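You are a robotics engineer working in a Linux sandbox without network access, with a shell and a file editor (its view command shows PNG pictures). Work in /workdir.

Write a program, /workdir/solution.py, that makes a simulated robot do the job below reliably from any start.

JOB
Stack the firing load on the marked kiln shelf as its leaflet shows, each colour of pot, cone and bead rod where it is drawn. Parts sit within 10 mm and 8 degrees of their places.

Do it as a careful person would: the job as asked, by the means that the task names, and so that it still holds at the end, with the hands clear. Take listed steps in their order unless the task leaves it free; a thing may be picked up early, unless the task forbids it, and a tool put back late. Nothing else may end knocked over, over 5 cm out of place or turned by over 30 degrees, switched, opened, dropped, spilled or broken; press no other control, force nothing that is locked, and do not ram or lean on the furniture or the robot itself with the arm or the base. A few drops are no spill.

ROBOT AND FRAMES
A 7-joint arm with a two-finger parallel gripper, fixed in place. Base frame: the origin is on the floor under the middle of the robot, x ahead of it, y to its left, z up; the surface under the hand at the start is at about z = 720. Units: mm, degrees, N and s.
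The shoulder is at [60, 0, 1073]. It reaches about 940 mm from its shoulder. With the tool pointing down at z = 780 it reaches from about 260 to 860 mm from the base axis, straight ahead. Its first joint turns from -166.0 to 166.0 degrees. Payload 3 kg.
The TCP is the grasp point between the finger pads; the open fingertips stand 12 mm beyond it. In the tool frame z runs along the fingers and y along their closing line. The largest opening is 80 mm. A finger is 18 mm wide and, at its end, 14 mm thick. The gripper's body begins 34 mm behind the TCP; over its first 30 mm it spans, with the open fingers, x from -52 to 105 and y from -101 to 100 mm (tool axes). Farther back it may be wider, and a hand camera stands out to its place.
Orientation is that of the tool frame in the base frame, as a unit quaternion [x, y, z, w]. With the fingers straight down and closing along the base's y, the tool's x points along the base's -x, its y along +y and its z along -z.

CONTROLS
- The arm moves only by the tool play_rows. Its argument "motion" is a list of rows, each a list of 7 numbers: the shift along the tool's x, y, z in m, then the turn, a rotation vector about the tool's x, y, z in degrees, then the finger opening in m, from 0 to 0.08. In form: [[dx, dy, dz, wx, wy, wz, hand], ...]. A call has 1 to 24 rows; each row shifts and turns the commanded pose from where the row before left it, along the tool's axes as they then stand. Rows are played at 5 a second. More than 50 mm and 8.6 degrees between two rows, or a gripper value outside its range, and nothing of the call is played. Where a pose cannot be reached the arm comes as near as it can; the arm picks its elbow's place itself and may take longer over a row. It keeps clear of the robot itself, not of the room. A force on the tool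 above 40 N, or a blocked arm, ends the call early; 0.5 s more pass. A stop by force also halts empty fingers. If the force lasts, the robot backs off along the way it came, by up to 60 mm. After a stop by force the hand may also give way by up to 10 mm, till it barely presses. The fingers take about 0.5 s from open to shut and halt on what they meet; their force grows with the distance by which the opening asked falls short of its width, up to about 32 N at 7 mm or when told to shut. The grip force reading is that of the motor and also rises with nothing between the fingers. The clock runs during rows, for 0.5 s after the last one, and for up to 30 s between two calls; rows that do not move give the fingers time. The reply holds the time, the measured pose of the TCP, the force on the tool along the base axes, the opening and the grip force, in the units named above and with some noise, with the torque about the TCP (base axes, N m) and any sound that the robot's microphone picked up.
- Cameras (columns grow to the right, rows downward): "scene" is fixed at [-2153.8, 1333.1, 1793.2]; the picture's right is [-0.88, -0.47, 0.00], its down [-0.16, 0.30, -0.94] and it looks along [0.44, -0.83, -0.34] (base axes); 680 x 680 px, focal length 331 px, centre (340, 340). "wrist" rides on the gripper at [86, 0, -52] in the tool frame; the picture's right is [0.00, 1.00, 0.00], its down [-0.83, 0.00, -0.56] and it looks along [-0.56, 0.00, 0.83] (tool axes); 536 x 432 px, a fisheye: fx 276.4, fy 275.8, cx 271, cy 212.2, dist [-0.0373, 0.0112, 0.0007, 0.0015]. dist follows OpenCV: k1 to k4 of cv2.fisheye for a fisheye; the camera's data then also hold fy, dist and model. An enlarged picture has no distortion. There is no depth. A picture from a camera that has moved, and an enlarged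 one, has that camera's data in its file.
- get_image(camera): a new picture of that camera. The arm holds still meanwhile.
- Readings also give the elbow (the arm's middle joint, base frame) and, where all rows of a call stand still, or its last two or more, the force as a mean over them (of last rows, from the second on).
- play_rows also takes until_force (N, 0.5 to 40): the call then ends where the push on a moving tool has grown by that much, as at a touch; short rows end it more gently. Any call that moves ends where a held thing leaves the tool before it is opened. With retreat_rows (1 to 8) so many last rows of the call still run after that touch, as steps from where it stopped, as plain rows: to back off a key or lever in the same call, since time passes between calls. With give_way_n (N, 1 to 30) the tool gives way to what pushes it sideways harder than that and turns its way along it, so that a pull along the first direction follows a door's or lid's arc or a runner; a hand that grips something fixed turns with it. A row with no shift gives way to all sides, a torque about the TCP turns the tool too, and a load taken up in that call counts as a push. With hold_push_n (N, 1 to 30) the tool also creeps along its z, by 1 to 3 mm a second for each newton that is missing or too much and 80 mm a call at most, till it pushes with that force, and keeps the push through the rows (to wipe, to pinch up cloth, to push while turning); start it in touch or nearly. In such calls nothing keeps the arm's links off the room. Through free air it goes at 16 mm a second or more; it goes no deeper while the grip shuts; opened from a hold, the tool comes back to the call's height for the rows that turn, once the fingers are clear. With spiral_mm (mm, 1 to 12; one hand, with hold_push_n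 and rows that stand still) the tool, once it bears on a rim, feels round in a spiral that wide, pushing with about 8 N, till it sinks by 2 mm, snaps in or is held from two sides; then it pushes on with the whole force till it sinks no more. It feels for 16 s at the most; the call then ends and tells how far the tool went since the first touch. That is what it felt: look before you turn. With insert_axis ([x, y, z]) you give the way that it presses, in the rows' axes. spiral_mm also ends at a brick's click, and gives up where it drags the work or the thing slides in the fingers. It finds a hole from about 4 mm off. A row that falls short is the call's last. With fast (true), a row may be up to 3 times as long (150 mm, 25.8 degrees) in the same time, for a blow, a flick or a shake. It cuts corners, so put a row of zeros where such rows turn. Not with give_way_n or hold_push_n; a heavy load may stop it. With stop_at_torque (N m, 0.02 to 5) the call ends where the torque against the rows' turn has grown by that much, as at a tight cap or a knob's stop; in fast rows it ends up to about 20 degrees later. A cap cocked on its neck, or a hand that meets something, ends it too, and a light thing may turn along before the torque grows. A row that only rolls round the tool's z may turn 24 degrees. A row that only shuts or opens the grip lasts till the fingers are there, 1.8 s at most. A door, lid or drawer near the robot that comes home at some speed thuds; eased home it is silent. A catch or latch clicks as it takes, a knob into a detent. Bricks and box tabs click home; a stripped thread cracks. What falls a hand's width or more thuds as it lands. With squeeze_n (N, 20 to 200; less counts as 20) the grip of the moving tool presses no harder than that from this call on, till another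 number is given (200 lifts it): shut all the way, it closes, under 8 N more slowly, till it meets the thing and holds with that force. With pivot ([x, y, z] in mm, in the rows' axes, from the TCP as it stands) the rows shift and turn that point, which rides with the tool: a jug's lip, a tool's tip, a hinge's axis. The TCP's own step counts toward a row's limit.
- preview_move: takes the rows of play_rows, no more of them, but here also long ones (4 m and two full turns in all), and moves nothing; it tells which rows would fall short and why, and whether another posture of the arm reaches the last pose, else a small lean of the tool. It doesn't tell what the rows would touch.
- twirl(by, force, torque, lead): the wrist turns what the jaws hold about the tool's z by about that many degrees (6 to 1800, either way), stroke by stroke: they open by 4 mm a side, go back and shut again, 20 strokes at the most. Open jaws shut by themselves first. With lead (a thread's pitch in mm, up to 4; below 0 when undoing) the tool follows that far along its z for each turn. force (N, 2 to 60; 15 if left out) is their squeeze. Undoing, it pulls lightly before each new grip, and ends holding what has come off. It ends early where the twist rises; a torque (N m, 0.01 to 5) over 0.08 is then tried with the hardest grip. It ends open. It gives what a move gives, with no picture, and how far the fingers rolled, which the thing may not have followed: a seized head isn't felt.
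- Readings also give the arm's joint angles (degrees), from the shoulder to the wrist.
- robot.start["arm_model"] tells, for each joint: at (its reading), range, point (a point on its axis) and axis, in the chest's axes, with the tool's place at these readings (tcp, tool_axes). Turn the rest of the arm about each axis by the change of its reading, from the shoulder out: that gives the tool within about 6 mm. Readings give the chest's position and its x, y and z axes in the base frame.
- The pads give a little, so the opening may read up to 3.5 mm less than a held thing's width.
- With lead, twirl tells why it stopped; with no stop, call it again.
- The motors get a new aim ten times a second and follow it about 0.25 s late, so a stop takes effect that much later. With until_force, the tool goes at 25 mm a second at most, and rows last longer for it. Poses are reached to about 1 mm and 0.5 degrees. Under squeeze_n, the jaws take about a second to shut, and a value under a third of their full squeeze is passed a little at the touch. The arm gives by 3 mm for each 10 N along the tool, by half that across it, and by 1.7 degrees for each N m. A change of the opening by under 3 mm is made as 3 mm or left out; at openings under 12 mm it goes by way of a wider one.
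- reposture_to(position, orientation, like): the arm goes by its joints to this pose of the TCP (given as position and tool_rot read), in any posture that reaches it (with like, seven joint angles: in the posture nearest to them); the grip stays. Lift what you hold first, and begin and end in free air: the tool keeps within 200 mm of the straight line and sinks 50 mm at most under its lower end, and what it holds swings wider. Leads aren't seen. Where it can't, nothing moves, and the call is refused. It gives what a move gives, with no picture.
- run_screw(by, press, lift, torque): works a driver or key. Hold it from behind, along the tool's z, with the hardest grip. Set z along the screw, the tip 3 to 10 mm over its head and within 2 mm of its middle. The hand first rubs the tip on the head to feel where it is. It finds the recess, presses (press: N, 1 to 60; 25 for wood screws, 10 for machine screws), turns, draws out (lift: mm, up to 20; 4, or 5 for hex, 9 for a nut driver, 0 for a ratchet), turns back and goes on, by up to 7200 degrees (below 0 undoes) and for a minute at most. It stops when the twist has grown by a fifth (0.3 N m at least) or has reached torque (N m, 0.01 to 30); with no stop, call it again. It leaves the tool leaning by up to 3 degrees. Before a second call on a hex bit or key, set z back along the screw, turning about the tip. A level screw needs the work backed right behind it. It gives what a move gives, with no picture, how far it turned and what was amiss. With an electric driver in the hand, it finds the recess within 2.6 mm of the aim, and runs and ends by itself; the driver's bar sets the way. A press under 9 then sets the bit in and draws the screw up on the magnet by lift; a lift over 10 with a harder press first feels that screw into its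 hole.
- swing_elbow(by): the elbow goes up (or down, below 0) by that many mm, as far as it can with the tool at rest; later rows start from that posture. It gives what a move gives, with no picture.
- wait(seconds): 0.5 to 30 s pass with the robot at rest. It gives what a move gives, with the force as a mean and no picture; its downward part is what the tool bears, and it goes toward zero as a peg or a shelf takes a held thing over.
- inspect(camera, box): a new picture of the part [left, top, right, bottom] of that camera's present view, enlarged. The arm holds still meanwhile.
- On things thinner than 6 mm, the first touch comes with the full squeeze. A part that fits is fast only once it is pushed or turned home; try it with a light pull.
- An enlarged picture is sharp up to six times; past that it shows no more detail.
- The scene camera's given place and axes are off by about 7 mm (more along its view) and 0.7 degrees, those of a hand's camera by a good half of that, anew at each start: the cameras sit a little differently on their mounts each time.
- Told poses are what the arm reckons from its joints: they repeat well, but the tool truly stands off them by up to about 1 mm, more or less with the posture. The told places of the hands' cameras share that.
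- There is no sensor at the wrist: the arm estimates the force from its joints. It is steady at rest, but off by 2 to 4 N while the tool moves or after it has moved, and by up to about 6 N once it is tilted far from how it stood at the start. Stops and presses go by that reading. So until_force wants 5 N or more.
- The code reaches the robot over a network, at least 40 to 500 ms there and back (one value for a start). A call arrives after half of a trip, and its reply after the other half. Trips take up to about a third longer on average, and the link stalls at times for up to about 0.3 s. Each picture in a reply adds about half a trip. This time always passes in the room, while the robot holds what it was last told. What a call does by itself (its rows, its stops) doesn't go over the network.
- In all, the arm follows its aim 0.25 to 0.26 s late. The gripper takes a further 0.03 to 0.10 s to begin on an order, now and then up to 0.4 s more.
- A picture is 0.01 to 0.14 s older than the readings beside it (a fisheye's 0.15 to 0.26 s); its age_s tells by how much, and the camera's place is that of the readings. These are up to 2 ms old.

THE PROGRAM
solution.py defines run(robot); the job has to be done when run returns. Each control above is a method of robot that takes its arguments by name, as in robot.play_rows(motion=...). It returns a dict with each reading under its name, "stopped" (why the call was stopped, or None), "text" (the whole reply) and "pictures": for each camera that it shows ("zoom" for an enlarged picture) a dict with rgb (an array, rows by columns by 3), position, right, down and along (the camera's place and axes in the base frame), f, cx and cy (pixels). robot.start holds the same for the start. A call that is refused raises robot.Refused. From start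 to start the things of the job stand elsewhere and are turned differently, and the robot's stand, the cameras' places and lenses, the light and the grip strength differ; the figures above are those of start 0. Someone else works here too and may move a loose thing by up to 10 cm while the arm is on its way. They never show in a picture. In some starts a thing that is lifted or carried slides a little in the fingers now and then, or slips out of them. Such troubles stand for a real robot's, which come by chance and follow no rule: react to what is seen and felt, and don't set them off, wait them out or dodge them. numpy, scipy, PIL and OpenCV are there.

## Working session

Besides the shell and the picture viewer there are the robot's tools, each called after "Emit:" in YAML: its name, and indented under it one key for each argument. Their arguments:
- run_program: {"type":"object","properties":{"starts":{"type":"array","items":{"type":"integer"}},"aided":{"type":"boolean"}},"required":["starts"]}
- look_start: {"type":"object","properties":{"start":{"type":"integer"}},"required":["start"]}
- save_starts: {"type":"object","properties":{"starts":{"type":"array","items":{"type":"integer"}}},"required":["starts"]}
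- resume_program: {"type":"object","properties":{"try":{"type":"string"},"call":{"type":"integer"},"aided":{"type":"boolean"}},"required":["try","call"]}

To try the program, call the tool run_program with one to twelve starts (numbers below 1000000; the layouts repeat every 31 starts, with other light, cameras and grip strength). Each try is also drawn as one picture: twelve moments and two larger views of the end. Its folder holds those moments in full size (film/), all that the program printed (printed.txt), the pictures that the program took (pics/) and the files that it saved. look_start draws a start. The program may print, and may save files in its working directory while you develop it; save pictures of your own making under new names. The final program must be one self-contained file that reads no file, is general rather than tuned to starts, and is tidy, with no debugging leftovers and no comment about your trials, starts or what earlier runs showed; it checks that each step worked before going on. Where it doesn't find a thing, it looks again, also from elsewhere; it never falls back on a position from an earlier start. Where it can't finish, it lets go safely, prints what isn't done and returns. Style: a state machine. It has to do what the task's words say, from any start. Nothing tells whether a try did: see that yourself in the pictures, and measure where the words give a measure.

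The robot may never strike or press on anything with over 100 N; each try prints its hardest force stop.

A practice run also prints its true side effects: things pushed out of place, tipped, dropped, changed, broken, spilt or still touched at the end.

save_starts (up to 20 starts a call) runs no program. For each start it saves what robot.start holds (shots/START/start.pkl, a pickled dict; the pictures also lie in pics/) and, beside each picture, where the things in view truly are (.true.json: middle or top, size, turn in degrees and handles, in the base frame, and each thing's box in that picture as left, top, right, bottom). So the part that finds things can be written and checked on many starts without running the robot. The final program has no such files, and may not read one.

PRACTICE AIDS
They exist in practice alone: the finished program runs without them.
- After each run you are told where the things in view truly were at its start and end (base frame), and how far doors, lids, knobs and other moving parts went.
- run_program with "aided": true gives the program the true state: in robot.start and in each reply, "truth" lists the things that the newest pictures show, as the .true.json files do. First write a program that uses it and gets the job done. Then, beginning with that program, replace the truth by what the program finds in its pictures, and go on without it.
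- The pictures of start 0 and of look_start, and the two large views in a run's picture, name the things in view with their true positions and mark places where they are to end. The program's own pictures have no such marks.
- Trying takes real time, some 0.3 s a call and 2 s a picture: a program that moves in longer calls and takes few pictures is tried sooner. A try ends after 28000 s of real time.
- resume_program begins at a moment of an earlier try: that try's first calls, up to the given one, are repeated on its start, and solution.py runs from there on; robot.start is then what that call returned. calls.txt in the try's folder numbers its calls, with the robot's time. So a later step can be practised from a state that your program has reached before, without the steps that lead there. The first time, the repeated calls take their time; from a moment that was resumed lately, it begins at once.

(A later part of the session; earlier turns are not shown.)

```bash
cd /workdir; cat src/00_head.py src/15_kinds.py src/40_bench.py
```

```text
"""Stack a firing load on the marked kiln shelf, as the leaflet behind it shows.

The hand camera finds the marked shelf, is calibrated on its marks, reads the leaflet and surveys
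the bench. A state machine then takes the parts one by one in the leaflet's order: it measures the
part, plans a grasp that is clear of everything else, measures the part again in the fingers, sets
it down and checks where it came to rest. Lengths are in mm, angles in degrees, poses are 4 x 4.
"""
import collections
import contextlib
import functools
import itertools

import cv2
import numpy as np
from scipy.spatial import ConvexHull, cKDTree
from scipy.spatial.transform import Rotation

X, Y, Z = np.eye(3)


class Trouble(Exception):
    """A step did not work out; the state machine looks again and tries anew."""


class Refusal(Trouble):
    """The robot turned a call down, and nothing moved."""


def likeliest(findings):
    """The finding, of pairs (merit, what was found), with the highest merit."""
    return max(findings, key=lambda found: found[0])


# ---------------------------------------------------------------------------------- geometry

def unit(a):
    a = np.asarray(a, float)
    return a / (np.linalg.norm(a, axis=-1, keepdims=True) + 1e-12)


def turn(axis, degrees):
    return Rotation.from_rotvec(unit(axis) * degrees, degrees=True).as_matrix()


def turn_vector(R):
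    return Rotation.from_matrix(R[:3, :3]).as_rotvec(degrees=True)


def pose(position=(0, 0, 0), R=None):
    T = np.eye(4)
    T[:3, 3] = position
    if R is not None:
        T[:3, :3] = R
    return T


def flat(x, y, z, yaw=0.0):
    return pose((x, y, z), turn(Z, yaw))


def invert(T):
    return pose(-T[:3, :3].T @ T[:3, 3], T[:3, :3].T)


def apply(T, points):
    return np.asarray(points, float) @ T[:3, :3].T + T[:3, 3]


def shifted(T, step):
    return pose(T[:3, 3] + step, T[:3, :3])


def nudged(T, step):
    """T shifted by step[:3] and turned about its own origin by step[3:], along the outer axes."""
    return pose(T[:3, 3] + step[:3], Rotation.from_rotvec(step[3:], degrees=True).as_matrix() @ T[:3, :3])


def difference(A, B):
    """The step that takes A to B."""
    return np.r_[B[:3, 3] - A[:3, 3], turn_vector(B[:3, :3] @ A[:3, :3].T)]


def between(A, B, share):
    return nudged(A, difference(A, B) * share)


def distance(A, B):
    return float(np.linalg.norm(A[:3, 3] - B[:3, 3]))


def angle(a, b):
    return float(np.degrees(np.arccos(np.clip(unit(a) @ unit(b), -1, 1))))


def bearing(v):
    return float(np.degrees(np.arctan2(v[1], v[0])))


def tool_axes(heading, pitch=0.0):
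    """Fingers down, then tipped by pitch toward the heading; the camera looks along the heading."""
    return turn(Z, heading) @ turn(Y, 180 - pitch)


# ---------------------------------------------------------------------------------- kinds of parts

def spins(count, axis=Z, about=(0, 0, 0)):
    return [pose(about, turn(axis, 360 * k / count)) @ pose(-np.array(about)) for k in range(count)]


class Grip:
    """A way to hold a part: the tool's pose in the part's frame, and the width between the pads."""

    def __init__(self, tool, width, cost):
        self.tool, self.width, self.cost = tool, width, cost


def grips_at(spot, headings, width, pitches, bite, cost=0.0):
    """Grips across a spot of a part, with the fingertips reaching so far beyond it."""
    grips = []
    for heading, pitch in itertools.product(headings, pitches):
        R = tool_axes(heading, pitch)
        grips.append(Grip(pose(spot + (bite - 12) * R[:, 2], R), width, cost))
    return grips


def low_grips(x, headings, width, pitches, clear, cost=0.0):
    """Grips on a flat part that keep the fingertips so far over its foot."""
    heights = clear + 10 * np.abs(np.sin(np.radians(pitches))) + 8 * np.cos(np.radians(pitches))
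    return [grip for pitch, z in zip(pitches, heights) for grip in grips_at((x, 0, z), headings, width, [pitch], 8, cost)]


def repeated(grips, turns):
    return [Grip(T @ grip.tool, grip.width, grip.cost) for grip in grips for T in turns]


class Kind:
    """What all parts of one kind share.

    rests: the ways it may lie, each as its turn, the height at which to look for it and how high
    its foot stands over the ground; the first so many (usual) are looked for first.
    alike: the turns that leave it looking the same. guesses: yaws to try that a plan view can't tell."""

    def __init__(self, name, shape, rests, usual, alike, grips, guesses=(0,)):
        self.name, self.shape, self.rests, self.usual = name, shape, rests, usual
        self.alike, self.guesses = alike, guesses
        self.grips = [grip for grip in grips
                      if min(body.gap(apply(invert(grip.tool), shape.skin)).min() for body in HAND_BODY) > 3]


UPRIGHT, ON_SIDE, OVERTURNED = np.eye(3), turn(X, 90), turn(X, 180)
ALL_ROUND, SQUARE_ON, ENDWAYS = range(0, 360, 15), range(0, 360, 90), (0, 180)
LEANS, STEEP_LEANS = (0, -12, 12, -24, 24, -36, 36), (0, -15, 15, -30, 30, -45, 45, -60, 60, -90, 90, -120, 120, 180)

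KINDS = {kind.name: kind for kind in (
    Kind("shelf", SHELF, [(UPRIGHT, 9, 40), (UPRIGHT, 9, 0)], 1, spins(4), []),
    Kind("rack", RACK, [(UPRIGHT, 7, 0), (ON_SIDE, 50, 0), (OVERTURNED, 38, 0)], 1, spins(2),
         low_grips(0, ENDWAYS, 56, LEANS[:5], 2.5)
         + [grip for x in (-48.5, 48.5) for grip in grips_at((x, 0, 30), (90, 270), 7, STEEP_LEANS, 10, 25)]),
    Kind("holder", HOLDER, [(UPRIGHT, 13, 0), (ON_SIDE, 28, 0), (OVERTURNED, 13, 0)], 1, spins(2),
         [grip for x in (0, -20, 20) for clear in (3, 7, 10)
          for grip in low_grips(x, ENDWAYS, 34, STEEP_LEANS[:7], clear, abs(x) + (clear - 3) ** 2 / 3)]
         + grips_at((0, 0, 9), ENDWAYS, 34, STEEP_LEANS[7:], 4)),
    Kind("pot", POT, [(UPRIGHT, 28, 0), (ON_SIDE, 26, 0), (OVERTURNED, 28, 0)], 1, spins(24),
         grips_at((0, 0, 21), ALL_ROUND, 47.5, STEEP_LEANS, 10)),
    Kind("post", POST, [(UPRIGHT, 58, 0), (ON_SIDE, 20, 0)], 2,
         [a @ b for a in spins(4) for b in spins(2, X, (0, 0, 35))],
         repeated(grips_at((0, 0, 57), SQUARE_ON, 25, (0, -15, 15, -30, 30, -75, 75, -90, 90), 8)
                  + grips_at((0, 0, 59), SQUARE_ON, 25, (-40, 40, -45, 45, -50, 50, -60, 60), 2),
                  spins(2, X, (0, 0, 35))), (0, 30, 60)),
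    Kind("stilt", STILT, [(UPRIGHT, 8, 0), (OVERTURNED, 12, 0)], 1, spins(4),
         low_grips(0, ALL_ROUND, 40, LEANS, 2.3) + low_grips(0, ALL_ROUND, 40, LEANS[:5], 5, 15),
         (0, 15, 30, 45, 60, 75)),
    Kind("cone", CONE, [(UPRIGHT, 35, 0), (turn(X, -93), 5, 0)], 1, spins(3),
         repeated(grips_at((0, -1.3, 42), ENDWAYS, 8.8, LEANS, 8), spins(3)), (0, 30, 60, 90)),
    Kind("rod", ROD, [(UPRIGHT, 8, 13), (UPRIGHT, 8, 0)], 1,
         [a @ b for a in spins(2) for b in spins(24, X, (0, 0, 7.5))],
         repeated(grips_at((0, 0, 7.5), ENDWAYS, 14.6, LEANS[:5], 5), spins(24, X, (0, 0, 7.5)))))}


class Thing:
    """A loose part that has been found."""

    def __init__(self, kind, colour, T):
        self.kind, self.colour, self.pose = kind, colour, T
        self.title = f"{colour} {kind.name}"

    @property
    def middle(self):
        return apply(self.pose, self.kind.shape.middle)


# ---------------------------------------------------------------------------------- the bench

# The board carries the marked shelf, the sockets carry the cones and so on: each of these fittings
# is given in the frame of the thing by which it is found.
BOARD = Shape([box((-400, 400), (-210, 120), (-19, -9), 8), box((-101, 101), (-101, 101), (-9, 0), 5)])
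SOCKET = Shape([box((-19, 19), (-19, 19), (0, 10))])
RAILS = Shape([box(xs, (-53, 53), (-40, 0), 5) for xs in ((-47, -31), (31, 47))])
ROD_REST = Shape([box(xs, (-18, 18), (-13, 12)) for xs in ((-53, -45), (45, 53))])
LEAFLET = Shape([Solid([(x, y, z) for x in (-212, 212) for y, z in ((-4, -4), (146, 262), (195, -4))], 10)])
FITTINGS = {"cone": SOCKET, "shelf": RAILS, "rod": ROD_REST}
TABLE, BOARD_TOP = -19.0, -9.0
CELL = 2.5


class Bench:
    """What is known to stand on the bench. Its frame is that of the marked shelf's top."""

    def __init__(self, frame):
        self.frame = frame
        self.things = []
        self.fixed, self.fitted = [(BOARD, frame)], set()

    def bodies(self, without=()):
        """Everything as (shape, pose)."""
        return self.fixed + [(t.kind.shape, t.pose) for t in self.things if t not in without]

    def screens(self, without=()):
        """What may hide a thing from the camera."""
        return [body for body in self.bodies(without) if body[0] not in (BOARD, SOCKET, ROD_REST)]

    def note_fitting(self, thing):
        """Add the socket, the rest or the rails that a thing is first found on."""
        shape, key = FITTINGS.get(thing.kind.name), (thing.kind, thing.colour)
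        if shape and key not in self.fitted:
            self.fitted.add(key)
            self.fixed.append((shape, pose(thing.middle - Z * thing.kind.shape.middle, self.frame[:3, :3])))

    def ground(self, points, shelves=True):
        """The height of the table, the board or the shelf at the points."""
        height = np.full(points.shape[:-1], self.frame[2, 3] + TABLE)
        slabs = [(solid, self.frame) for solid in BOARD.solids]
        slabs += [(SHELF.solids[0], t.pose) for t in self.things if shelves and t.kind.shape is SHELF]
        for solid, T in slabs:
            local = apply(invert(T), points)[..., :2]
            over = np.all((local > solid.corners.min(0)[:2]) & (local < solid.corners.max(0)[:2]), -1)
            height[over] = np.maximum(height[over], T[2, 3] + solid.corners[:, 2].max())
        return height

    def settled(self, shape, T, raised=0.0):
        """The pose let down till the shape touches the ground."""
        points = apply(T, shape.skin)
        return shifted(T, Z * ((self.ground(points) - points[:, 2]).max() + raised))

    def leaning(self, shape, T):
        """The poses that a thing may have here: level, or tipped over an edge."""
        points = apply(T, shape.skin)
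        ground = self.ground(points)
        if np.ptp(ground) < 1:
            return [T]
        uphill = unit(((ground - ground.mean()) @ points) * (1, 1, 0))
        middle = T @ pose(shape.middle)
        tipped = [nudged(middle, np.r_[0, 0, 0, by * np.cross(uphill, Z)]) @ pose(-shape.middle) for by in (17, 30)]
        return [T, shifted(T, -Z * np.ptp(ground))] + [self.settled(shape, P) for P in tipped]


def likeness(kind, colour, T, views, others):
    """How well a colour fills a thing's outline in the views and ends there, up to 1."""
    shape = kind.shape
    halo = shape.skin[::3] + 6 * unit(shape.skin[::3] - shape.middle)
    inside, outside = [], []
    for view in views:
        eye = apply(invert(T), view.eye)
        core, beside = apply(T, shape.core), apply(T, halo[~shape.hides(halo + 300 * unit(halo - eye), eye, 2.5)])
        inside.extend(view.shows(core[unhidden(core, view, others)], colour))
        outside.extend(view.labels_at(beside[unhidden(beside, view, others)]) == LABEL[colour])
    return float(np.mean(inside) - 0.5 * np.mean(outside or [0])) if len(inside) > 10 else 0.0


def best_fit(kind, colour, starts, views, others, reach=6.0, **how):
    """The best of the fits from several starts, as its merit (up to 1) and its pose.

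    A fit may catch on a printed line or on another thing's edge, so a poor one is shaken loose."""
    def best_of(tries):
        fits = sorted((fit(kind.shape, T, views, others, reach=far, first=step, **how) for T, far, step in tries),
                      key=lambda found: -found[1])
        return likeliest((support * likeness(kind, colour, T, views, others), T) for T, support in fits[:3])

    close = views[0].dist is None
    merit, T = best_of(itertools.product(starts, (reach, 0.4 * reach) if close else (reach,), [0 * Z]))
    if close and merit < 0.8:
        merit, T = likeliest([(merit, T), best_of((T, 2.0, step) for step in ring(2, 6))])
    return merit, T


def plan_view(bench, views, colour, height):
    """A map of the bench that tells how surely a colour is met at that height over the ground."""
    us, vs = np.meshgrid(np.arange(-570, 570, CELL), np.arange(-270, 270, CELL))
    points = apply(bench.frame, np.stack([us, vs, 0 * us], -1))
    points[..., 2] = bench.ground(points) + height
    doubt = np.full(len(LABEL), 0.5)
    doubt[[LABEL["wood"], LABEL["table"], LABEL[colour]]] = 1.5, 1.5, 0
    votes, against = np.zeros((2,) + us.shape, np.float32)
    for view in views:
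        uv, sight = view.project(points), unit(points - view.eye)
        weight = view.covers(uv) * (sight @ view.tool[:3, 0] > -0.72) * np.clip(-3 * sight[..., 2] - 1.5, 0, 1)
        labels = view.labels_at(points)
        votes += weight * (labels == LABEL[colour])
        against += weight * doubt[labels]
    return points, votes / (votes + against + 0.2)


@functools.cache
def stencils(kind, rest):
    """A part's cross-section at each yaw, with a border that counts against it."""
    R, height, _ = kind.rests[rest]
    corners = kind.shape.corners @ R.T
    foot = pose(-(R @ kind.shape.middle) * (1, 1, 0) - Z * corners[:, 2].min(), R)
    reach = np.arange(-int(kind.shape.radius / CELL) - 4, int(kind.shape.radius / CELL) + 5) * CELL
    grid = np.stack([*np.meshgrid(reach, reach), np.full((len(reach),) * 2, height - 0.5)], -1)
    found = {}
    for yaw in range(0, 360, 6 if kind.shape.radius > 45 else 15):
        T = flat(0, 0, 0, yaw) @ foot
        gap = np.min([solid.gap(apply(invert(T), grid)) for solid in kind.shape.painted], 0)
        body = np.float32(gap < 0.4)
        border = cv2.dilate(body, np.ones((7, 7))) - cv2.dilate(body, np.ones((3, 3)))
        found.setdefault(body.tobytes(), (T, body / body.sum() - 0.6 * border / border.sum()))
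    return list(found.values())


def candidates(bench, views, kind, colour, rest, count):
    """The poses, in one way of lying, at which the plan view shows something like this part."""
    _, height, raised = kind.rests[rest]
    points, sure = plan_view(bench, views, colour, height + raised)
    shapes = stencils(kind, rest)
    scores = np.array([cv2.filter2D(sure, -1, stencil, borderType=cv2.BORDER_CONSTANT) for _, stencil in shapes])
    best, found = scores.max(0), []
    while len(found) < count and best.max() > 0.15:
        row, column = np.unravel_index(best.argmax(), best.shape)
        T = pose(points[row, column], bench.frame[:3, :3]) @ shapes[scores[:, row, column].argmax()][0]
        found.append(bench.settled(kind.shape, T, raised))
        cv2.circle(best, (int(column), int(row)), int(0.7 * kind.shape.radius / CELL), 0, -1)
    return found


def overlaps(thing, other):
    core = apply(invert(other.pose) @ thing.pose, thing.kind.shape.core)
    return np.mean(other.kind.shape.hull.gap(core) < 0) > 0.25


def detect(bench, views, kind, colour, count, rests):
    """Add up to so many parts of a kind and colour, as the views show them, to the bench."""
    found = []
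    for rest in rests:
        for T in candidates(bench, views, kind, colour, rest, count + 2):
            near = sorted(views, key=lambda view: np.linalg.norm(view.eye - T[:3, 3]))[:4]
            starts = [T] if kind.rests[rest][2] else bench.leaning(kind.shape, T)
            if kind.shape is not STILT:
                starts = [start @ flat(0, 0, 0, yaw) for start in starts for yaw in kind.guesses[:1 if rest else 9]]
            found.append(best_fit(kind, colour, starts, near, bench.screens(), spread=(6, 6, 3, 5, 5, 12)))
    for merit, T in sorted(found, key=lambda f: -f[0]):
        thing = Thing(kind, colour, T)
        if count and merit > 0.3 and not any(overlaps(thing, other) for other in bench.things):
            bench.things.append(thing)
            count -= 1
    return found


def measure(bench, thing, views):
    """Fit a thing to close views, trying the poses that a rough sighting leaves open."""
    kind, others = thing.kind, bench.screens([thing])
    starts = [thing.pose]
    if angle(thing.pose[:3, 2], Z) < 45 and kind.shape not in (SHELF, ROD, CONE):
        level = pose(thing.middle, turn(Z, bearing(thing.pose[:3, 0]))) @ pose(-kind.shape.middle)
        starts += bench.leaning(kind.shape, bench.settled(kind.shape, level))
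    merit, T = best_fit(kind, thing.colour, starts, views, others, spread=(6, 6, 5, 10, 10, 10))
    starts = [T @ flat(0, 0, 0, yaw) for yaw in kind.guesses]
    return best_fit(kind, thing.colour, starts, views, others, spread=(3, 3, 3, 5, 5, 10), reach=3.0)
```

```bash
cd /workdir; cat src/50_arm.py src/25_fit.py; cat dev/t_state.py dev/debug.py dev/build.sh
```

```text
# ---------------------------------------------------------------------------------- the arm

class Chain:
    """The arm's joints: where they put the tool, and which angles reach a pose."""

    def __init__(self, start):
        model, axes = start["arm_model"], np.array(start["chest axes"]).T
        chest = pose(start["chest position"], axes)
        self.at = np.array(model["at"])
        self.low, self.high = np.array(model["range"]).T + np.outer((1, -1), (7, 7, 7, 3, 7, 7, 7))
        self.points, self.axes = apply(chest, model["point"]), unit(np.array(model["axis"]) @ axes.T)
        tool_frame = Rotation.from_matrix(axes @ np.array(model["tool_axes"]).T).as_matrix()
        self.tool = pose(apply(chest, model["tcp"]), tool_frame)
        self.shoulder, elbow, wrist = self.points[[1, 3, 5]]
        self.stretch = np.linalg.norm(elbow - self.shoulder) + np.linalg.norm(wrist - elbow)
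        x, y, z = apply(invert(self.tool), wrist)
        self.wrist_back, self.wrist_aside = -z, np.hypot(x, y)

    def forward(self, joints):
        """The tool's pose, and a point on each joint's axis with that axis."""
        turns = Rotation.from_rotvec(self.axes * np.radians(joints - self.at)[:, None]).as_matrix()
        R, shift, points, axes = np.eye(3), np.zeros(3), np.zeros((7, 3)), np.zeros((7, 3))
        for i in range(7):
            points[i], axes[i] = R @ self.points[i] + shift, R @ self.axes[i]
            R = R @ turns[i]
            shift = points[i] - R @ self.points[i]
        return pose(shift, R) @ self.tool, points, axes

    def spare_reach(self, tools):
        """By how much the arm could stretch further at these poses."""
        along = tools[..., :3, 2]
        way = tools[..., :3, 3] - self.wrist_back * along - self.shoulder
        ahead = (way * along).sum(-1)
        return self.stretch - np.hypot(ahead, np.linalg.norm(np.cross(way, along), axis=-1) - self.wrist_aside)

    def eased(self, T):
        """The pose, moved away from the shoulder as far as the folded arm needs."""
        outward = unit((T[:3, 3] - self.shoulder) * (1, 1, 0))
        while self.stretch - self.spare_reach(T) < 235:
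            T = shifted(T, 3 * outward)
        return T

    def roll(self, tools):
        """About how far the last joint stands from the middle of its range at these poses."""
        way, side = tools[..., :2, 3] - self.shoulder[:2], tools[..., :2, 1]
        last = np.degrees(np.arctan2(way[..., 1], way[..., 0]) - np.arctan2(-side[..., 0], side[..., 1]))
        return (last - (self.low[6] + self.high[6]) / 2 + 180) % 360 - 180

    def solve(self, T, seed):
        """Angles near the seed that reach a pose, off the stops and with the elbow up and off the mast; or None."""
        joints = np.array(seed, float)
        middle, half = (self.low + self.high) / 2, (self.high - self.low) / 2
        for k in range(60):
            tool, points, axes = self.forward(joints)
            error = difference(tool, T) * np.r_[[1 / 300] * 3, [np.pi / 180] * 3]
            size = np.linalg.norm(error)
            if k > 16 and size < 1e-3:
                return joints if abs(joints[2]) < 58 and points[3, 0] > self.shoulder[0] - 165 else None
            jacobian = np.vstack([np.cross(axes, tool[:3, 3] - points).T / 300, axes.T])
            inverse = jacobian.T @ np.linalg.inv(jacobian @ jacobian.T + (1e-4 + 0.02 * min(size, 1)) * np.eye(6))
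            wish = -0.45 * ((joints - middle) / half) ** 7
            wish[2] -= 0.15 * np.radians(joints[2])
            step = inverse @ error + (k < 16) * (wish - inverse @ (jacobian @ wish))
            step *= min(1, 0.5 / (np.abs(step).max() + 1e-9))
            joints = np.clip(joints + np.degrees(step), self.low, self.high)
        return None

    def posture(self, T):
        """The natural angles for a pose, or None."""
        if self.spare_reach(T) < 12:
            return None
        last = np.clip(self.roll(T) + (self.low[6] + self.high[6]) / 2, self.low[6], self.high[6])
        return self.solve(T, [bearing(T[:3, 3] - self.shoulder), 10, 0, 120, 0, 50, last])

    def forearm(self, joints):
        """The centres of balls, 62 mm in radius, that cover the wrist and the forearm."""
        _, points, axes = self.forward(joints)
        elbow, wrist = points[3], points[5]
        return np.array([wrist, wrist + 70 * axes[5], 0.75 * wrist + 0.25 * elbow + 50 * axes[5], (wrist + elbow) / 2])


class Arm:
    """The robot's controls, in terms of poses."""

    def __init__(self, robot):
        self.robot, self.reading = robot, dict(robot.start)
        self.chain, self.calibration = Chain(robot.start), Calibration()
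        self.width, self.balks = 80.0, []
        self.lens = self._view(robot.start["pictures"]["wrist"])
        self.camera_in_tool = invert(self.tool) @ self.lens.told

    @property
    def tool(self):
        return pose(self.reading["position"], Rotation.from_quat(self.reading["tool_rot"]).as_matrix())

    @property
    def joints(self):
        return np.array(self.reading["joint angles"], float)

    @property
    def opening(self):
        return float(np.clip(self.reading["opening"], 0, 80))

    def _call(self, control, **arguments):
        try:
            reply = getattr(self.robot, control)(**arguments)
        except self.robot.Refused as refusal:
            raise Refusal(f"{control} was refused: {refusal}") from None
        self.reading.update(reply)
        return reply.get("stopped")

    def _view(self, picture):
        return View(picture, self.tool, self.opening, self.calibration)

    def follow(self, path, **how):
        """Play a list of (pose, opening); returns why the arm stopped short, or None."""
        rows, last = [], self.tool
        for T, self.width in path:
            step = invert(last) @ T
            rows.append([float(x) for x in (*step[:3, 3] / 1000, *turn_vector(step), self.width / 1000)])
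            last = T
        for first in range(0, len(rows), 24):
            if stopped := self._call("play_rows", motion=rows[first:first + 24], **how):
                return stopped
        return None

    def move(self, T, step=30.0, **how):
        """Go straight to a pose, so many mm a row; returns why the arm stopped short, or None."""
        start, change = self.tool, difference(self.tool, T)
        count = int(max(np.linalg.norm(change[:3]) / step, np.linalg.norm(change[3:]) / min(6, step / 2))) + 1
        return self.follow([(between(start, T, (k + 1) / count), self.width) for k in range(count)], **how)

    def go(self, T, step=30.0, **how):
        """Go straight to a pose, and get there."""
        self._arrive(T, self.move(T, step, **how))

    def _arrive(self, T, stopped):
        """Check that the tool got to a pose; one that it did not get to is shunned from then on."""
        if stopped or distance(self.tool, T) > 8:
            self.balks.append(T)
            raise Trouble(f"the arm stopped: {stopped or 'it fell short of a pose'}")

    def swing(self, T, joints):
        """Go to a pose by the joints."""
        quaternion = Rotation.from_matrix(T[:3, :3]).as_quat().tolist()
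        stopped = self._call("reposture_to", position=T[:3, 3].tolist(), orientation=quaternion, like=joints.tolist())
        self._arrive(T, stopped)

    def set_fingers(self, width):
        if abs(width - self.width) > 0.1:
            self.follow([(self.tool, width)] * 3)

    def picture(self, point=None, radius=0.0):
        """A view of the hand camera at rest: the whole of it, or enlarged round a point."""
        self._call("wait", seconds=0.5)
        if point is None:
            self._call("get_image", camera="wrist")
            return self._view(self.reading["pictures"]["wrist"])
        camera = self.tool @ self.camera_in_tool @ self.calibration.mounting
        size = np.array(self.lens.rgb.shape[1::-1])
        half = np.clip(self.lens.focal[0] * np.arctan2(radius, np.linalg.norm(point - camera[:3, 3])), 46, 190)
        centre = np.clip(self.lens.project(point, camera), half, size - half)
        self._call("inspect", camera="wrist", box=[int(x) for x in (*(centre - half), *(centre + half))])
        return self._view(self.reading["pictures"]["zoom"])

    def viewpoint(self, target, heading, lean, away, aim):
        """The tool's pose at which the camera sees a target from so far away and so far off the vertical.

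        aim is the angle between the line of sight and the fingers."""
        R = tool_axes(heading, lean - aim)
        return pose(target - away * tool_axes(heading, lean)[:, 2] - R @ self.camera_in_tool[:3, 3], R)


def unhidden(points, view, others):
    """Which points neither the hand nor one of the other things, given as (shape, pose), hides."""
    hidden = np.zeros(len(points), bool)
    into_tool = invert(view.tool)
    for solid in hand_solids(round(view.opening))[:2] + [PALM]:
        hidden |= solid.hides(apply(into_tool, points), apply(into_tool, view.eye), 0.5)
    for shape, T in others:
        hidden |= shape.hides(apply(invert(T), points), apply(invert(T), view.eye), 0.2)
    return ~hidden & view.covers(view.project(points))


def fit(shape, start, views, others=(), spread=(8, 8, 8, 12, 12, 12), reach=6.0, axes=np.eye(3), first=0 * Z):
    """Move a shape till its edges lie on those in the views.

    spread tells how far it may be off, along and about the given axes, and reach how far to search
    after a first shift. Returns the pose and the share of its outline that the pictures bear out."""
    spread = np.r_[spread, [0.25] * 2 * len(views)]
    stiffness, state = np.diag(spread ** -2.0), np.r_[first, np.zeros(len(spread) - 3)]
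    about_middle, back = start @ pose(shape.middle), pose(-shape.middle)

    def placed(x):
        return nudged(about_middle, np.r_[axes @ x[:3], axes @ x[3:6]]) @ back

    finest = max(0.7, 1.5 * min(view.pixel_size(start[:3, 3]) for view in views))
    outlines, support = {}, 0.0
    for k, span in enumerate(np.r_[reach, np.geomspace(reach, finest, 6), finest]):
        T = placed(state)
        moves = np.array([placed(state + 0.02 * e) for e in np.eye(len(state))[:6]])
        jacobians, misfits, weights = [], [], []
        for i, view in enumerate(views):
            if k % 3 == 0:
                points, tangents = shape.outline(apply(invert(T), view.eye))
                shows = unhidden(apply(T, points), view, others)
                outlines[i] = points[shows], tangents[shows]
            points, tangents = outlines[i]
            if len(points) < 3:
                continue
            mm, own = view.pixel_size(T[:3, 3]), slice(6 + 2 * i, 8 + 2 * i)
            aside = view.camera[:3, :2] @ state[own]
            uv, across, found, weight = find_edges(
                view, apply(T, points) + aside, tangents @ T[:3, :3].T, span / mm, shape.printed)
            moved = view.project(points @ moves[:, :3, :3].swapaxes(1, 2) + moves[:, None, :3, 3] + aside)
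            jacobian = np.zeros((len(points), len(state)))
            jacobian[:, :6] = ((moved - uv) * across).sum(2).T * mm / 0.02
            jacobian[:, own] = across
            jacobians.append(jacobian)
            misfits.append(found * mm)
            weights.append(weight)
        if sum(map(len, misfits)) < 12:
            return start, 0.0
        misfit, weight = np.concatenate(misfits), np.concatenate(weights)
        state += robust_step(np.vstack(jacobians), misfit, weight / 2, span / 3, stiffness, -state)
        support = np.mean(np.exp(-0.5 * (misfit / (0.5 * finest)) ** 2) * np.minimum(weight / 0.2, 1))
    return placed(state), float(support)


from rv import *
def job_at(run,n,name):
    r=Run(run); F,C,w,rd=r.state(n,name); j=Job(type('R',(),dict(start=r.d['start']))); j.__dict__.update(F); j.arm.calibration=C; j.arm.width=w; j.arm.reading.update(rd); return j
def show(j,m,th=None):
    if not m: print(None); return
    th=th or j.thing; a,c=th.pose@m.grip.tool,m.goal@m.grip.tool; L=invert(j.bench.frame)@m.goal
    print(f"cost {m.cost:.1f} tilts {angle(a[:3,2],-Z):.0f} {angle(c[:3,2],-Z):.0f} goal {L[:3,3]} tilt {angle(L[:3,2],Z):.0f} yaw {bearing(L[:3,0]):.0f} open {m.pick_opening} {m.release_opening}")
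if __name__=='__main__':
    for a in sys.argv[1:]:
        run,n=a.split(':'); j=job_at(run,int(n),'plan'); t0=time.time(); m=j.parking_move(j.thing); show(j,m); print(time.time()-t0)


# ---- development only
import time as _time, traceback as _tb, pickle as _pk, io as _io, os as _os
np.set_printoptions(precision=1, suppress=True, linewidth=200)
_RESUME = None
_D = dict(truth=[], job=None, n=0, pics=0, t0=_time.time(), fits=[], states={})
_SHARED = {**{k: v for k, v in globals().items() if isinstance(v, (Shape, Page))}, **{'kind ' + k: v for k, v in KINDS.items()}}
_IDS = {id(v): k for k, v in _SHARED.items()}
_CLS = {k: v for k, v in globals().items() if isinstance(v, type) and k in 'Bench Thing Slot Move Grip Calibration Chain View'.split()}
class _P(_pk.Pickler):
    def persistent_id(self, o): return _IDS.get(id(o)) or (('class ' + o.__name__) if isinstance(o, type) and _CLS.get(o.__name__) is o else None)
    def reducer_override(self, o):
        return (object.__new__, (type(o),), o.__dict__) if type(o) in _CLS.values() else NotImplemented
class _U(_pk.Unpickler):
    def persistent_load(self, k): return _CLS[k[6:]] if k.startswith('class ') else _SHARED[k]
def _dumps(o): f = _io.BytesIO(); _P(f).dump(o); return f.getvalue()
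def _loads(b): return _U(_io.BytesIO(b)).load()
_call0 = Arm._call
def _call(self, control, **a):
    _D['n'] += 1
    s = _call0(self, control, **a)
    if control in ('inspect', 'get_image'): _D['truth'] = self.reading.get('truth') or []; _D['pics'] += 1
    if s: print('     stop', _D['n'], s[:16] if 'as much as' in s else s[:90], 'z', self.reading['position'][2], 'F', self.reading['ft_force'])
    if self.reading.get('text') and any(w in self.reading['text'].lower() for w in ('thud', 'click', 'crack', 'heard')): print('     sound', _D['n'], self.reading['text'][-200:])
    return s
Arm._call = _call
_bf0 = best_fit
def best_fit(kind, colour, starts, views, others, **how):
    m, T = _bf0(kind, colour, starts, views, others, **how)
    if views and views[0].dist is None:
        mid = apply(T, kind.shape.middle); ts = [t for t in _D['truth'] if t['name'].endswith(kind.name) and 'marked' not in t['name']]
        e, t = '', None
        if ts:
            t = min(ts, key=lambda t: np.linalg.norm(mid - t['centre'])); e = f"err {mid - t['centre']} true {t['tilt']} {t['yaw']}"
        L = invert(_D['job'].bench.frame) @ T
        print(f"     #{_D['n']} {kind.name} {len(starts)}s{len(views)}v m{m:.2f} {L[:3,3]} t{angle(T[:3,2],Z):.1f} y{bearing(L[:3,0]):.1f} {e}")
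        _D['fits'].append(_dumps(dict(n=_D['n'], kind=kind, colour=colour, merit=m, T=T, starts=starts, others=list(others), how=how, truth=t, views=[(v.told, v.tool, v.opening) for v in views])))
    return m, T
def _wrap(name):
    f = getattr(Job, name)
    @functools.wraps(f)
    def g(self):
        _D['job'] = self; a = self.arm
        if name in ('choose', 'plan', 'plan_shelf', 'lift_shelf', 'lay_shelf', 'set_down', 'carry', 'recover', 'pick'):
            _D['states'][_D['n'], name] = _dumps(({k: v for k, v in self.__dict__.items() if k != 'arm'}, a.calibration, a.width, {k: v for k, v in a.reading.items() if k not in ('pictures', 'truth', 'text')}))
        if name not in ('choose', 'carry', 'release', 'plan', 'make_room', 'verify'):
            print(f"[{_D['n']} {a.reading['clock']:.0f}s] {name}", (('PARK ' + self.thing.kind.name if self.parking else self.slot.title)) if name == 'locate' else '')
        r = f(self)
        if name in ('plan', 'replan') and isinstance(self.move, Move) and r in (self.pick, self.carry):
            m = self.move; p, q = self.thing.pose @ m.grip.tool, m.goal @ m.grip.tool
            print(f"     cost {m.cost:.1f} tilts {angle(p[:3,2],-Z):.0f} {angle(q[:3,2],-Z):.0f} roll {a.chain.roll(p):.0f} {a.chain.roll(q):.0f} open {m.pick_opening} {m.release_opening} park {self.parking}")
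        if name == 'pick': print('     held', a.opening)
        if name == 'set_down' and r == self.release: print('     down dz %.1f' % ((a.tool @ self.in_hand)[2,3] - self.move.goal[2,3]), 'slid', difference(invert(self.move.grip.tool), self.in_hand), 'o', a.opening)
        if name == 'survey': print('     found', len(self.bench.things), ' '.join(f"{t.kind.name}{apply(invert(self.bench.frame), t.middle).round().astype(int).tolist()}t{angle(t.pose[:3,2],Z):.0f}".replace(' ','') for t in self.bench.things if not any(self.filling(s) is t for s in self.slots)) if self.rounds['survey'] > 1 else '')
        if name == 'recover':
            _D['troubles'] = _D.get('troubles', 0) + 1
            if _D['troubles'] > _MOST: return self.finish
        return r
    setattr(Job, name, g)
_MOST = 6
_DROPS = {}
_carry0 = Job.carry
def _carry(self):
    "fault injection: lets a part fall"
    a = self.arm; rng = _D.setdefault('rng', np.random.default_rng(int(abs(a.calibration.mounting[0, 3]) * 1e6)))
    done = _D.setdefault('dropped', [])
    if self.thing.kind.name not in done and rng.random() < _DROPS.get(self.thing.kind.name, 0):
        done.append(self.thing.kind.name); share = rng.choice([0, 0, .3, .6, 1])
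        if share:
            T = between(a.tool, shifted(self.move.goal @ invert(self.in_hand), 40 * Z), share)
            any(self.travel(a.chain.eased(shifted(T, dz * Z))) for dz in ((0,) if share == 1 else (40, 80, 120)))
        L = invert(self.bench.frame) @ a.tool @ self.in_hand
        print('DROP', self.thing.title, share, L[:3, 3]); a.set_fingers(min(80, a.opening + 9)); a.set_fingers(0); _D['troubles'] = _D.get('troubles', 0) - 2
    return _carry0(self)
_carry.__name__ = 'carry'; Job.carry = _carry
_ss0 = Job.shelf_slide
def _ss(self):
    T = _ss0(self); print('     shelf slide', T[:3, 3], round(bearing(T[:3, 0]), 1)); return T
Job.shelf_slide = _ss
for _n, _f in list(vars(Job).items()):
    if callable(_f) and _f.__code__.co_argcount == 1 and _n in 'find_shelf calibrate_camera read_leaflet survey choose make_room locate plan pick carry set_down replan release verify plan_shelf lift_shelf lay_shelf inspect_load recover finish drag'.split(): _wrap(_n)
def run(robot):
    import builtins
    log = open('log.txt', 'w')
    global print
    def print(*a, **k):
        builtins.print(*a, file=log, flush=True)
        if not str(a[0]).startswith(('[', '   ')): builtins.print(f"[{_D['n']}]", *a)
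    if _RESUME:
        d = _pk.load(open(_RESUME[0] + '/dbg.pkl', 'rb')); now = dict(robot.start)
        class _R:
            start = d['start']; Refused = robot.Refused
            def __getattr__(s, k): return getattr(robot, k)
        job = Job(_R()); fields, job.arm.calibration, job.arm.width, reading = _loads(d['states'][_RESUME[1:]])
        job.__dict__.update(fields); job.arm.reading.update(reading); job.arm.reading.update(now); _D['n'] = _RESUME[1]
        job.find_shelf = lambda: setattr(job, 'find_shelf', functools.partial(Job.find_shelf, job)) or getattr(job, _RESUME[2])
        start = d['start']
    else: job = Job(robot); start = {k: v for k, v in robot.start.items() if k != 'truth'}; start['pictures'] = {'wrist': start['pictures']['wrist']}
    try: job.run()
    except Exception: print(_tb.format_exc())
    _pk.dump(dict(fits=_D['fits'], states=_D['states'], start=start, mounting=job.arm.calibration.mounting, white=job.arm.calibration.white, frame=job.bench and job.bench.frame), open('dbg.pkl', 'wb'))
    print('calls', _D['n'], 'pics', _D['pics'], 'real', round(_time.time() - _D['t0']), 'clock', job.arm.reading['clock'])
#!/bin/bash
# build.sh [debug [run call state]]: concatenates src/*.py into solution.py, with dev/debug.py appended if asked; env DROPS="dict(pot=.3)" injects drops
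cd /workdir; cat src/*.py ${1:+dev/debug.py} > solution.py
[ -n "$2" ] && sed -i "s#^_RESUME = None#_RESUME = ('/workdir/runs/$2', $3, '$4')#" solution.py
[ -n "$DROPS" ] && sed -i "s#^_DROPS = {}#_DROPS = $DROPS#" solution.py
python3 -m py_compile solution.py && wc -l solution.py
```

```bash
cd /workdir; dev/build.sh; export OMP_NUM_THREADS=1; grep -n -v "^     #" runs/016_start3/log.txt | sed -n 40,110p | cut -c1-200
```

```text
1861 solution.py
64:     down dz 0.2 slid [0. 0. 0. 0. 0. 0.] o 45.5
66:[199 269s] locate pink pot (front)
69:     cost 1.0 tilts 0 0 roll 6 6 open 63.5 57.5 park False
70:[205 278s] pick 
72:     held 45.5
73:DROP pink pot 0.0 [259.2 113.6  31.1]
74:carry: the pink pot has slipped out of the fingers
75:[216 294s] recover 
76:[219 298s] survey 
77:     found 17 shelf[-255,15,36]t0 rack[157,-129,12]t0 holder[0,-181,0]t1 pot[261,114,12]t1 post[-418,-92,17]t1 post[-449,-5,-7]t89 post[-70,-167,27]t0 cone[-175,-120,21]t1 cone[-135,-155,21]t1 cone
78:[238 321s] locate pink pot (front)
81:     cost 1.2 tilts 0 0 roll 1 6 open 63.5 57.5 park False
82:[244 339s] pick 
84:     held 45.1
85:[256 359s] set_down 
87:     stop 262 stopped in row 7 z 777.5 F [-0.2, 0.3, 0.9]
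88:     down dz 1.3 slid [0. 0. 0. 0. 0. 0.] o 44.8
90:[268 372s] locate tan post (back)
93:     cost 0.2 tilts 0 0 roll -20 25 open 41 35 park False
94:[276 382s] pick 
96:     held 25.2
97:[289 400s] set_down 
99:     stop 295 stopped in row 8 z 798.3 F [-0.2, -0.3, 1.0]
100:     down dz -0.9 slid [0. 0. 0. 0. 0. 0.] o 25.2
102:[301 413s] locate tan post (right)
105:     cost 0.0 tilts 0 0 roll 9 13 open 41 35 park False
106:[307 421s] pick 
108:     held 25.2
109:[320 441s] set_down 
111:     stop 326 stopped in row 8 z 799.4 F [0.2, -0.2, 1.2]
112:     down dz 0.2 slid [0. 0. 0. 0. 0. 0.] o 25.2
114:[332 455s] locate tan post (left)
117:     cost 40.5 tilts 45 45 roll -19 -19 open 41 35 park True
118:[338 464s] pick 
119:pick: there is no clear way to the part
120:[338 464s] recover 
121:[340 468s] survey 
122:     found 17 shelf[-255,15,36]t0 rack[158,-129,12]t0 holder[1,-181,-1]t1 post[-448,-5,-7]t93 cone[-174,-121,21]t5 cone[-134,-155,22]t1 cone[-174,-180,20]t1 rod[316,-111,11]t3 rod[316,-160,12]t0
123:[358 489s] locate tan post (left)
126:     cost 81.3 tilts 40 50 roll -19 -19 open 41 35 park True
127:[364 505s] pick 
128:pick: there is no clear way to the part
129:[364 505s] recover 
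130:[366 510s] survey 
131:     found 17 shelf[-255,15,36]t0 rack[158,-129,12]t0 holder[1,-181,0]t0 post[-448,-6,-7]t92 cone[-175,-119,22]t1 cone[-134,-156,20]t1 cone[-175,-180,21]t1 rod[316,-111,11]t1 rod[316,-160,11]t0
132:[384 530s] locate tan post (left)
135:     cost 121.2 tilts 40 50 roll -19 -19 open 41 35 park True
136:[390 547s] pick 
137:pick: there is no clear way to the part
138:[390 547s] recover 
139:[392 551s] survey 
140:     found 17 shelf[-255,15,36]t0 rack[157,-129,13]t0 holder[0,-181,0]t1 post[-450,-5,-8]t90 cone[-175,-120,21]t0 cone[-135,-155,21]t1 cone[-175,-180,20]t1 rod[315,-111,11]t2 rod[315,-161,12]t1
141:[410 572s] locate tan post (left)
144:     cost 161.1 tilts 40 50 roll -19 -19 open 41 35 park True
145:[416 589s] pick 
146:pick: there is no clear way to the part
147:[416 589s] recover 
148:[418 593s] survey 
149:     found 17 shelf[-255,15,36]t0 rack[158,-129,12]t0 holder[0,-181,-1]t1 post[-448,-5,-7]t92 cone[-174,-120,21]t1 cone[-134,-155,21]t0 cone[-174,-180,22]t2 rod[316,-111,11]t1 rod[316,-161,11]t1
150:[436 617s] locate tan post (left)
153:     cost 201.0 tilts 40 50 roll -19 -19 open 41 35 park True
154:[442 633s] pick 
155:pick: there is no clear way to the part
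156:[442 633s] recover 
157:[444 637s] survey 
158:     found 17 shelf[-255,15,36]t0 rack[157,-129,12]t0 holder[0,-181,0]t0 post[-449,-5,-8]t92 cone[-174,-119,22]t2 cone[-134,-156,21]t2 cone[-175,-180,22]t1 rod[316,-111,11]t1 rod[316,-161,11]t0
159:[462 659s] locate tan post (left)
162:     cost 241.2 tilts 40 50 roll -19 -19 open 41 35 park True
163:[468 676s] pick 
164:pick: there is no clear way to the part
165:[468 676s] recover 
```

```bash
cd /workdir; cat src/10_shapes.py | sed -n 60,150p; cat src/45_leaflet.py | sed -n 55,102p
```

```text
    spokes = ring(1, int(2 * radius))
    return np.stack([spokes * radius + centre, np.cross(Z, spokes), 0 * spokes + Z, -spokes], 1)


class Shape:
    """A thing made of convex bodies. Its origin is the middle of its foot.

    The first so many bodies are painted in the thing's colour; the others are metal."""

    printed = False

    def __init__(self, solids, rims=(), painted=None):
        self.solids, self.painted = solids, solids[:painted]
        self.corners = np.vstack([s.corners for s in solids])
        self.middle = np.r_[self.corners[:, :2].mean(0), (self.corners[:, 2].min() + self.corners[:, 2].max()) / 2]
        self.radius = np.linalg.norm(self.corners - self.middle, axis=1).max()
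        self.edges = np.vstack([s.edges[self._outside(s.edges[:, 0], s)] for s in solids] + list(rims))
        self.skin = np.vstack([s.skin() for s in solids])
        core = np.vstack([0.7 * s.skin() + 0.3 * s.corners.mean(0) for s in self.painted])
        self.core = core[::1 + len(core) // 150]
        self.hull = Solid(self.corners, 50)

    def _outside(self, points, own):
        gaps = [s.gap(points) for s in self.solids if s is not own]
        return np.min(gaps + [np.ones(len(points))], 0) > 0.05

    def outline(self, eye):
        """The edges that show from the eye: their points and directions, in the thing's frame."""
        points, tangents, one, other = self.edges.swapaxes(0, 1)
        sight = unit(eye - points)
        a, b = (sight * one).sum(1), (sight * other).sum(1)
        sharp = (one * other).sum(1) < 0.7
        shows = ((a > 0) != (b > 0)) | (sharp & (np.minimum(a, b) > 0.12))
        points, tangents = points[shows], tangents[shows]
        free = ~self.hides(points, eye, -0.3)
        return points[free], tangents[free]

    def hides(self, points, eye, grown):
        sight = unit(eye - points)
        near = np.linalg.norm(np.cross(self.middle - points, sight), axis=1) < self.radius + grown + 1
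        hidden = np.zeros(len(points), bool)
        if near.any():
            hidden[near] = np.any([s.hides(points[near], eye, grown) for s in self.solids], 0)
        return hidden


def rack_solids():
    teeth = (((-28, 34), (-16, 34), (-22.5, 42), (-28, 42)), ((-16, 34), (16, 34), (9.5, 42), (-9.5, 42)),
             ((28, 34), (16, 34), (22.5, 42), (28, 42)))
    solids = [box((-52, 52), (-28, 28), (0, 8))]
    for xs in ((-52, -45), (45, 52)):
        solids.append(box(xs, (-28, 28), (8, 34)))
        solids += [Solid([(x, y, z) for x in xs for y, z in tooth]) for tooth in teeth]
    return solids


def rod_solids():
    bead = ((3.8, -8), (7.5, -5), (7.5, 5), (3.8, 8))
    beads = [lathe(bead, 16, place=pose((x, 0, 7.5), turn(Y, 90))) for x in (-25, 0, 25)]
    return beads + [lathe(((1.6, -66), (1.6, 66)), 8, place=pose((0, 0, 7.5), turn(Y, 90)))]


@functools.cache
def hand_solids(opening):
    """The fingers and the body of the hand, in the tool frame."""
    finger = [(x, y, 12) for x in (-9, 9) for y in (0, 14)] + [(x, y, -34) for x in (-11, 11) for y in (0, 27)]
    return [Solid((np.array(finger) + (0, opening / 2, 0)) * (1, side, 1), 50) for side in (-1, 1)] + HAND_BODY


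PALM = box((-13, 13), (-102, 106), (-126, -34), 50)
HAND_BODY = [box((-32, 32), (-102, 106), (-126, -34), 50), box((-53, 105), (-40, 40), (-107, -34), 50),
             box((-48, 48), (-92, 48), (-260, -107), 50)]

RINGS = {"left": (-54.0, 30.0), "right": (54.0, 30.0), "front": (0.0, -40.0)}
SQUARES = {"back": (0.0, 68.5), "right": (68.5, -68.5), "left": (-68.5, -68.5)}
RING_RADIUS, SQUARE_HALF = 22.5, 14.5
HOLE_FLOOR, ROD_IN_NOTCH = 4.0, 29.5

STILT = Shape([lathe(((20, 0), (20, 10)))]
              + [lathe(((1.5, 10), (1.5, 12.5), (0.6, 15)), 6, place=pose(at)) for at in ring(13.5, 4)], painted=1)
POT = Shape([lathe(((21.4, 0), (23.6, 4.3), (24, 30), (22.6, 38)))], [rim(18.5, (0, 0, 38))])
POST = Shape([Solid([np.multiply(signs, np.add((11.3, 11.3, 33.8), 1.2 * face)) + 35 * Z
                     for signs in itertools.product((-1, 1), repeat=3) for face in (X, Y, Z)])])
SHELF = Shape([box((-90, 90), (-90, 90), (0, 9), 5)])
SHELF_CLOSE_UP = Shape([box((-90, 90), (-90, 90), (0, 9), 1.5)])
HOLDER = Shape([box((-50, 50), (-17, 17), (0, 16))], [rim(10.25, (x, 0, 16)) for x in (-32, 0, 32)])
RACK = Shape(rack_solids())
CONE = Shape([lathe(((9.55, 0), (3.4, 58)), 3, -90, spacing=1.5)])
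ROD = Shape(rod_solids(), painted=3)


                    for order in itertools.permutations(colours))
    return dict(zip(spots, ranked[0][1])) if ranked[1][0] > ranked[0][0] + 0.3 else None


class Slot:
    """A place that a part has to end in. on: the slots whose parts it covers."""

    def __init__(self, step, name, colour, where, T, on=()):
        self.step, self.kind, self.colour, self.pose, self.on = step, KINDS[name], colour, T, on
        self.title = f"{colour} {name} ({where})"

    def suits(self, thing):
        return thing.kind is self.kind and thing.colour == self.colour

    def blocked_by(self, thing):
        points = apply(invert(self.pose) @ thing.pose, thing.kind.shape.skin)
        return self.kind.shape.hull.gap(points).min() < 3

    def miss(self, thing):
        """How far a thing is from this place, and by how much it is turned against it."""
        gap = np.linalg.norm(thing.middle - apply(self.pose, self.kind.shape.middle))
        turned = min(np.linalg.norm(turn_vector(invert(self.pose @ same) @ thing.pose)) for same in self.kind.alike)
        if self.kind.name in ("pot", "rod"):
            own = 2 if self.kind.name == "pot" else 0
            turned = angle(thing.pose[:3, own], self.pose[:3, own])
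            turned = turned if self.kind.name == "pot" else min(turned, 180 - turned)
        return gap, turned


def loading_order(frame, colours):
    """The slots of the load, in the order of the leaflet's steps."""
    def slot(step, name, colour, where, spot, on=()):
        return Slot(step, name, colour, where, frame @ pose(spot), on)

    stilts = {where: slot(2, "stilt", "clay", where, (*at, 0)) for where, at in RINGS.items()}
    pots = [slot(3, "pot", colours["pot"][where], where, (*at, 15), [stilts[where]]) for where, at in RINGS.items()]
    posts = [slot(4, "post", "tan", where, (*at, 0)) for where, at in SQUARES.items()]
    lower = [*stilts.values(), *pots, *posts]
    shelf = slot(5, "shelf", "white", "on the posts", (0, 0, 70), lower)
    rack = slot(6, "rack", "tan", "back", (0, 35, 79), [shelf])
    holder = slot(6, "holder", "clay", "front", (0, -50, 79), [shelf])
    cones = [slot(7, "cone", colours["cone"][where], where, (u, -50, 79 + HOLE_FLOOR), [holder])
             for where, u in (("left", -32), ("middle", 0), ("right", 32))]
    rods = [slot(8, "rod", colours["rod"][where], where, (0, 35 + v, 79 + ROD_IN_NOTCH), [rack])
            for where, v in (("front", -16), ("back", 16))]
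    return [*lower, shelf, rack, holder, *cones, *rods]
```

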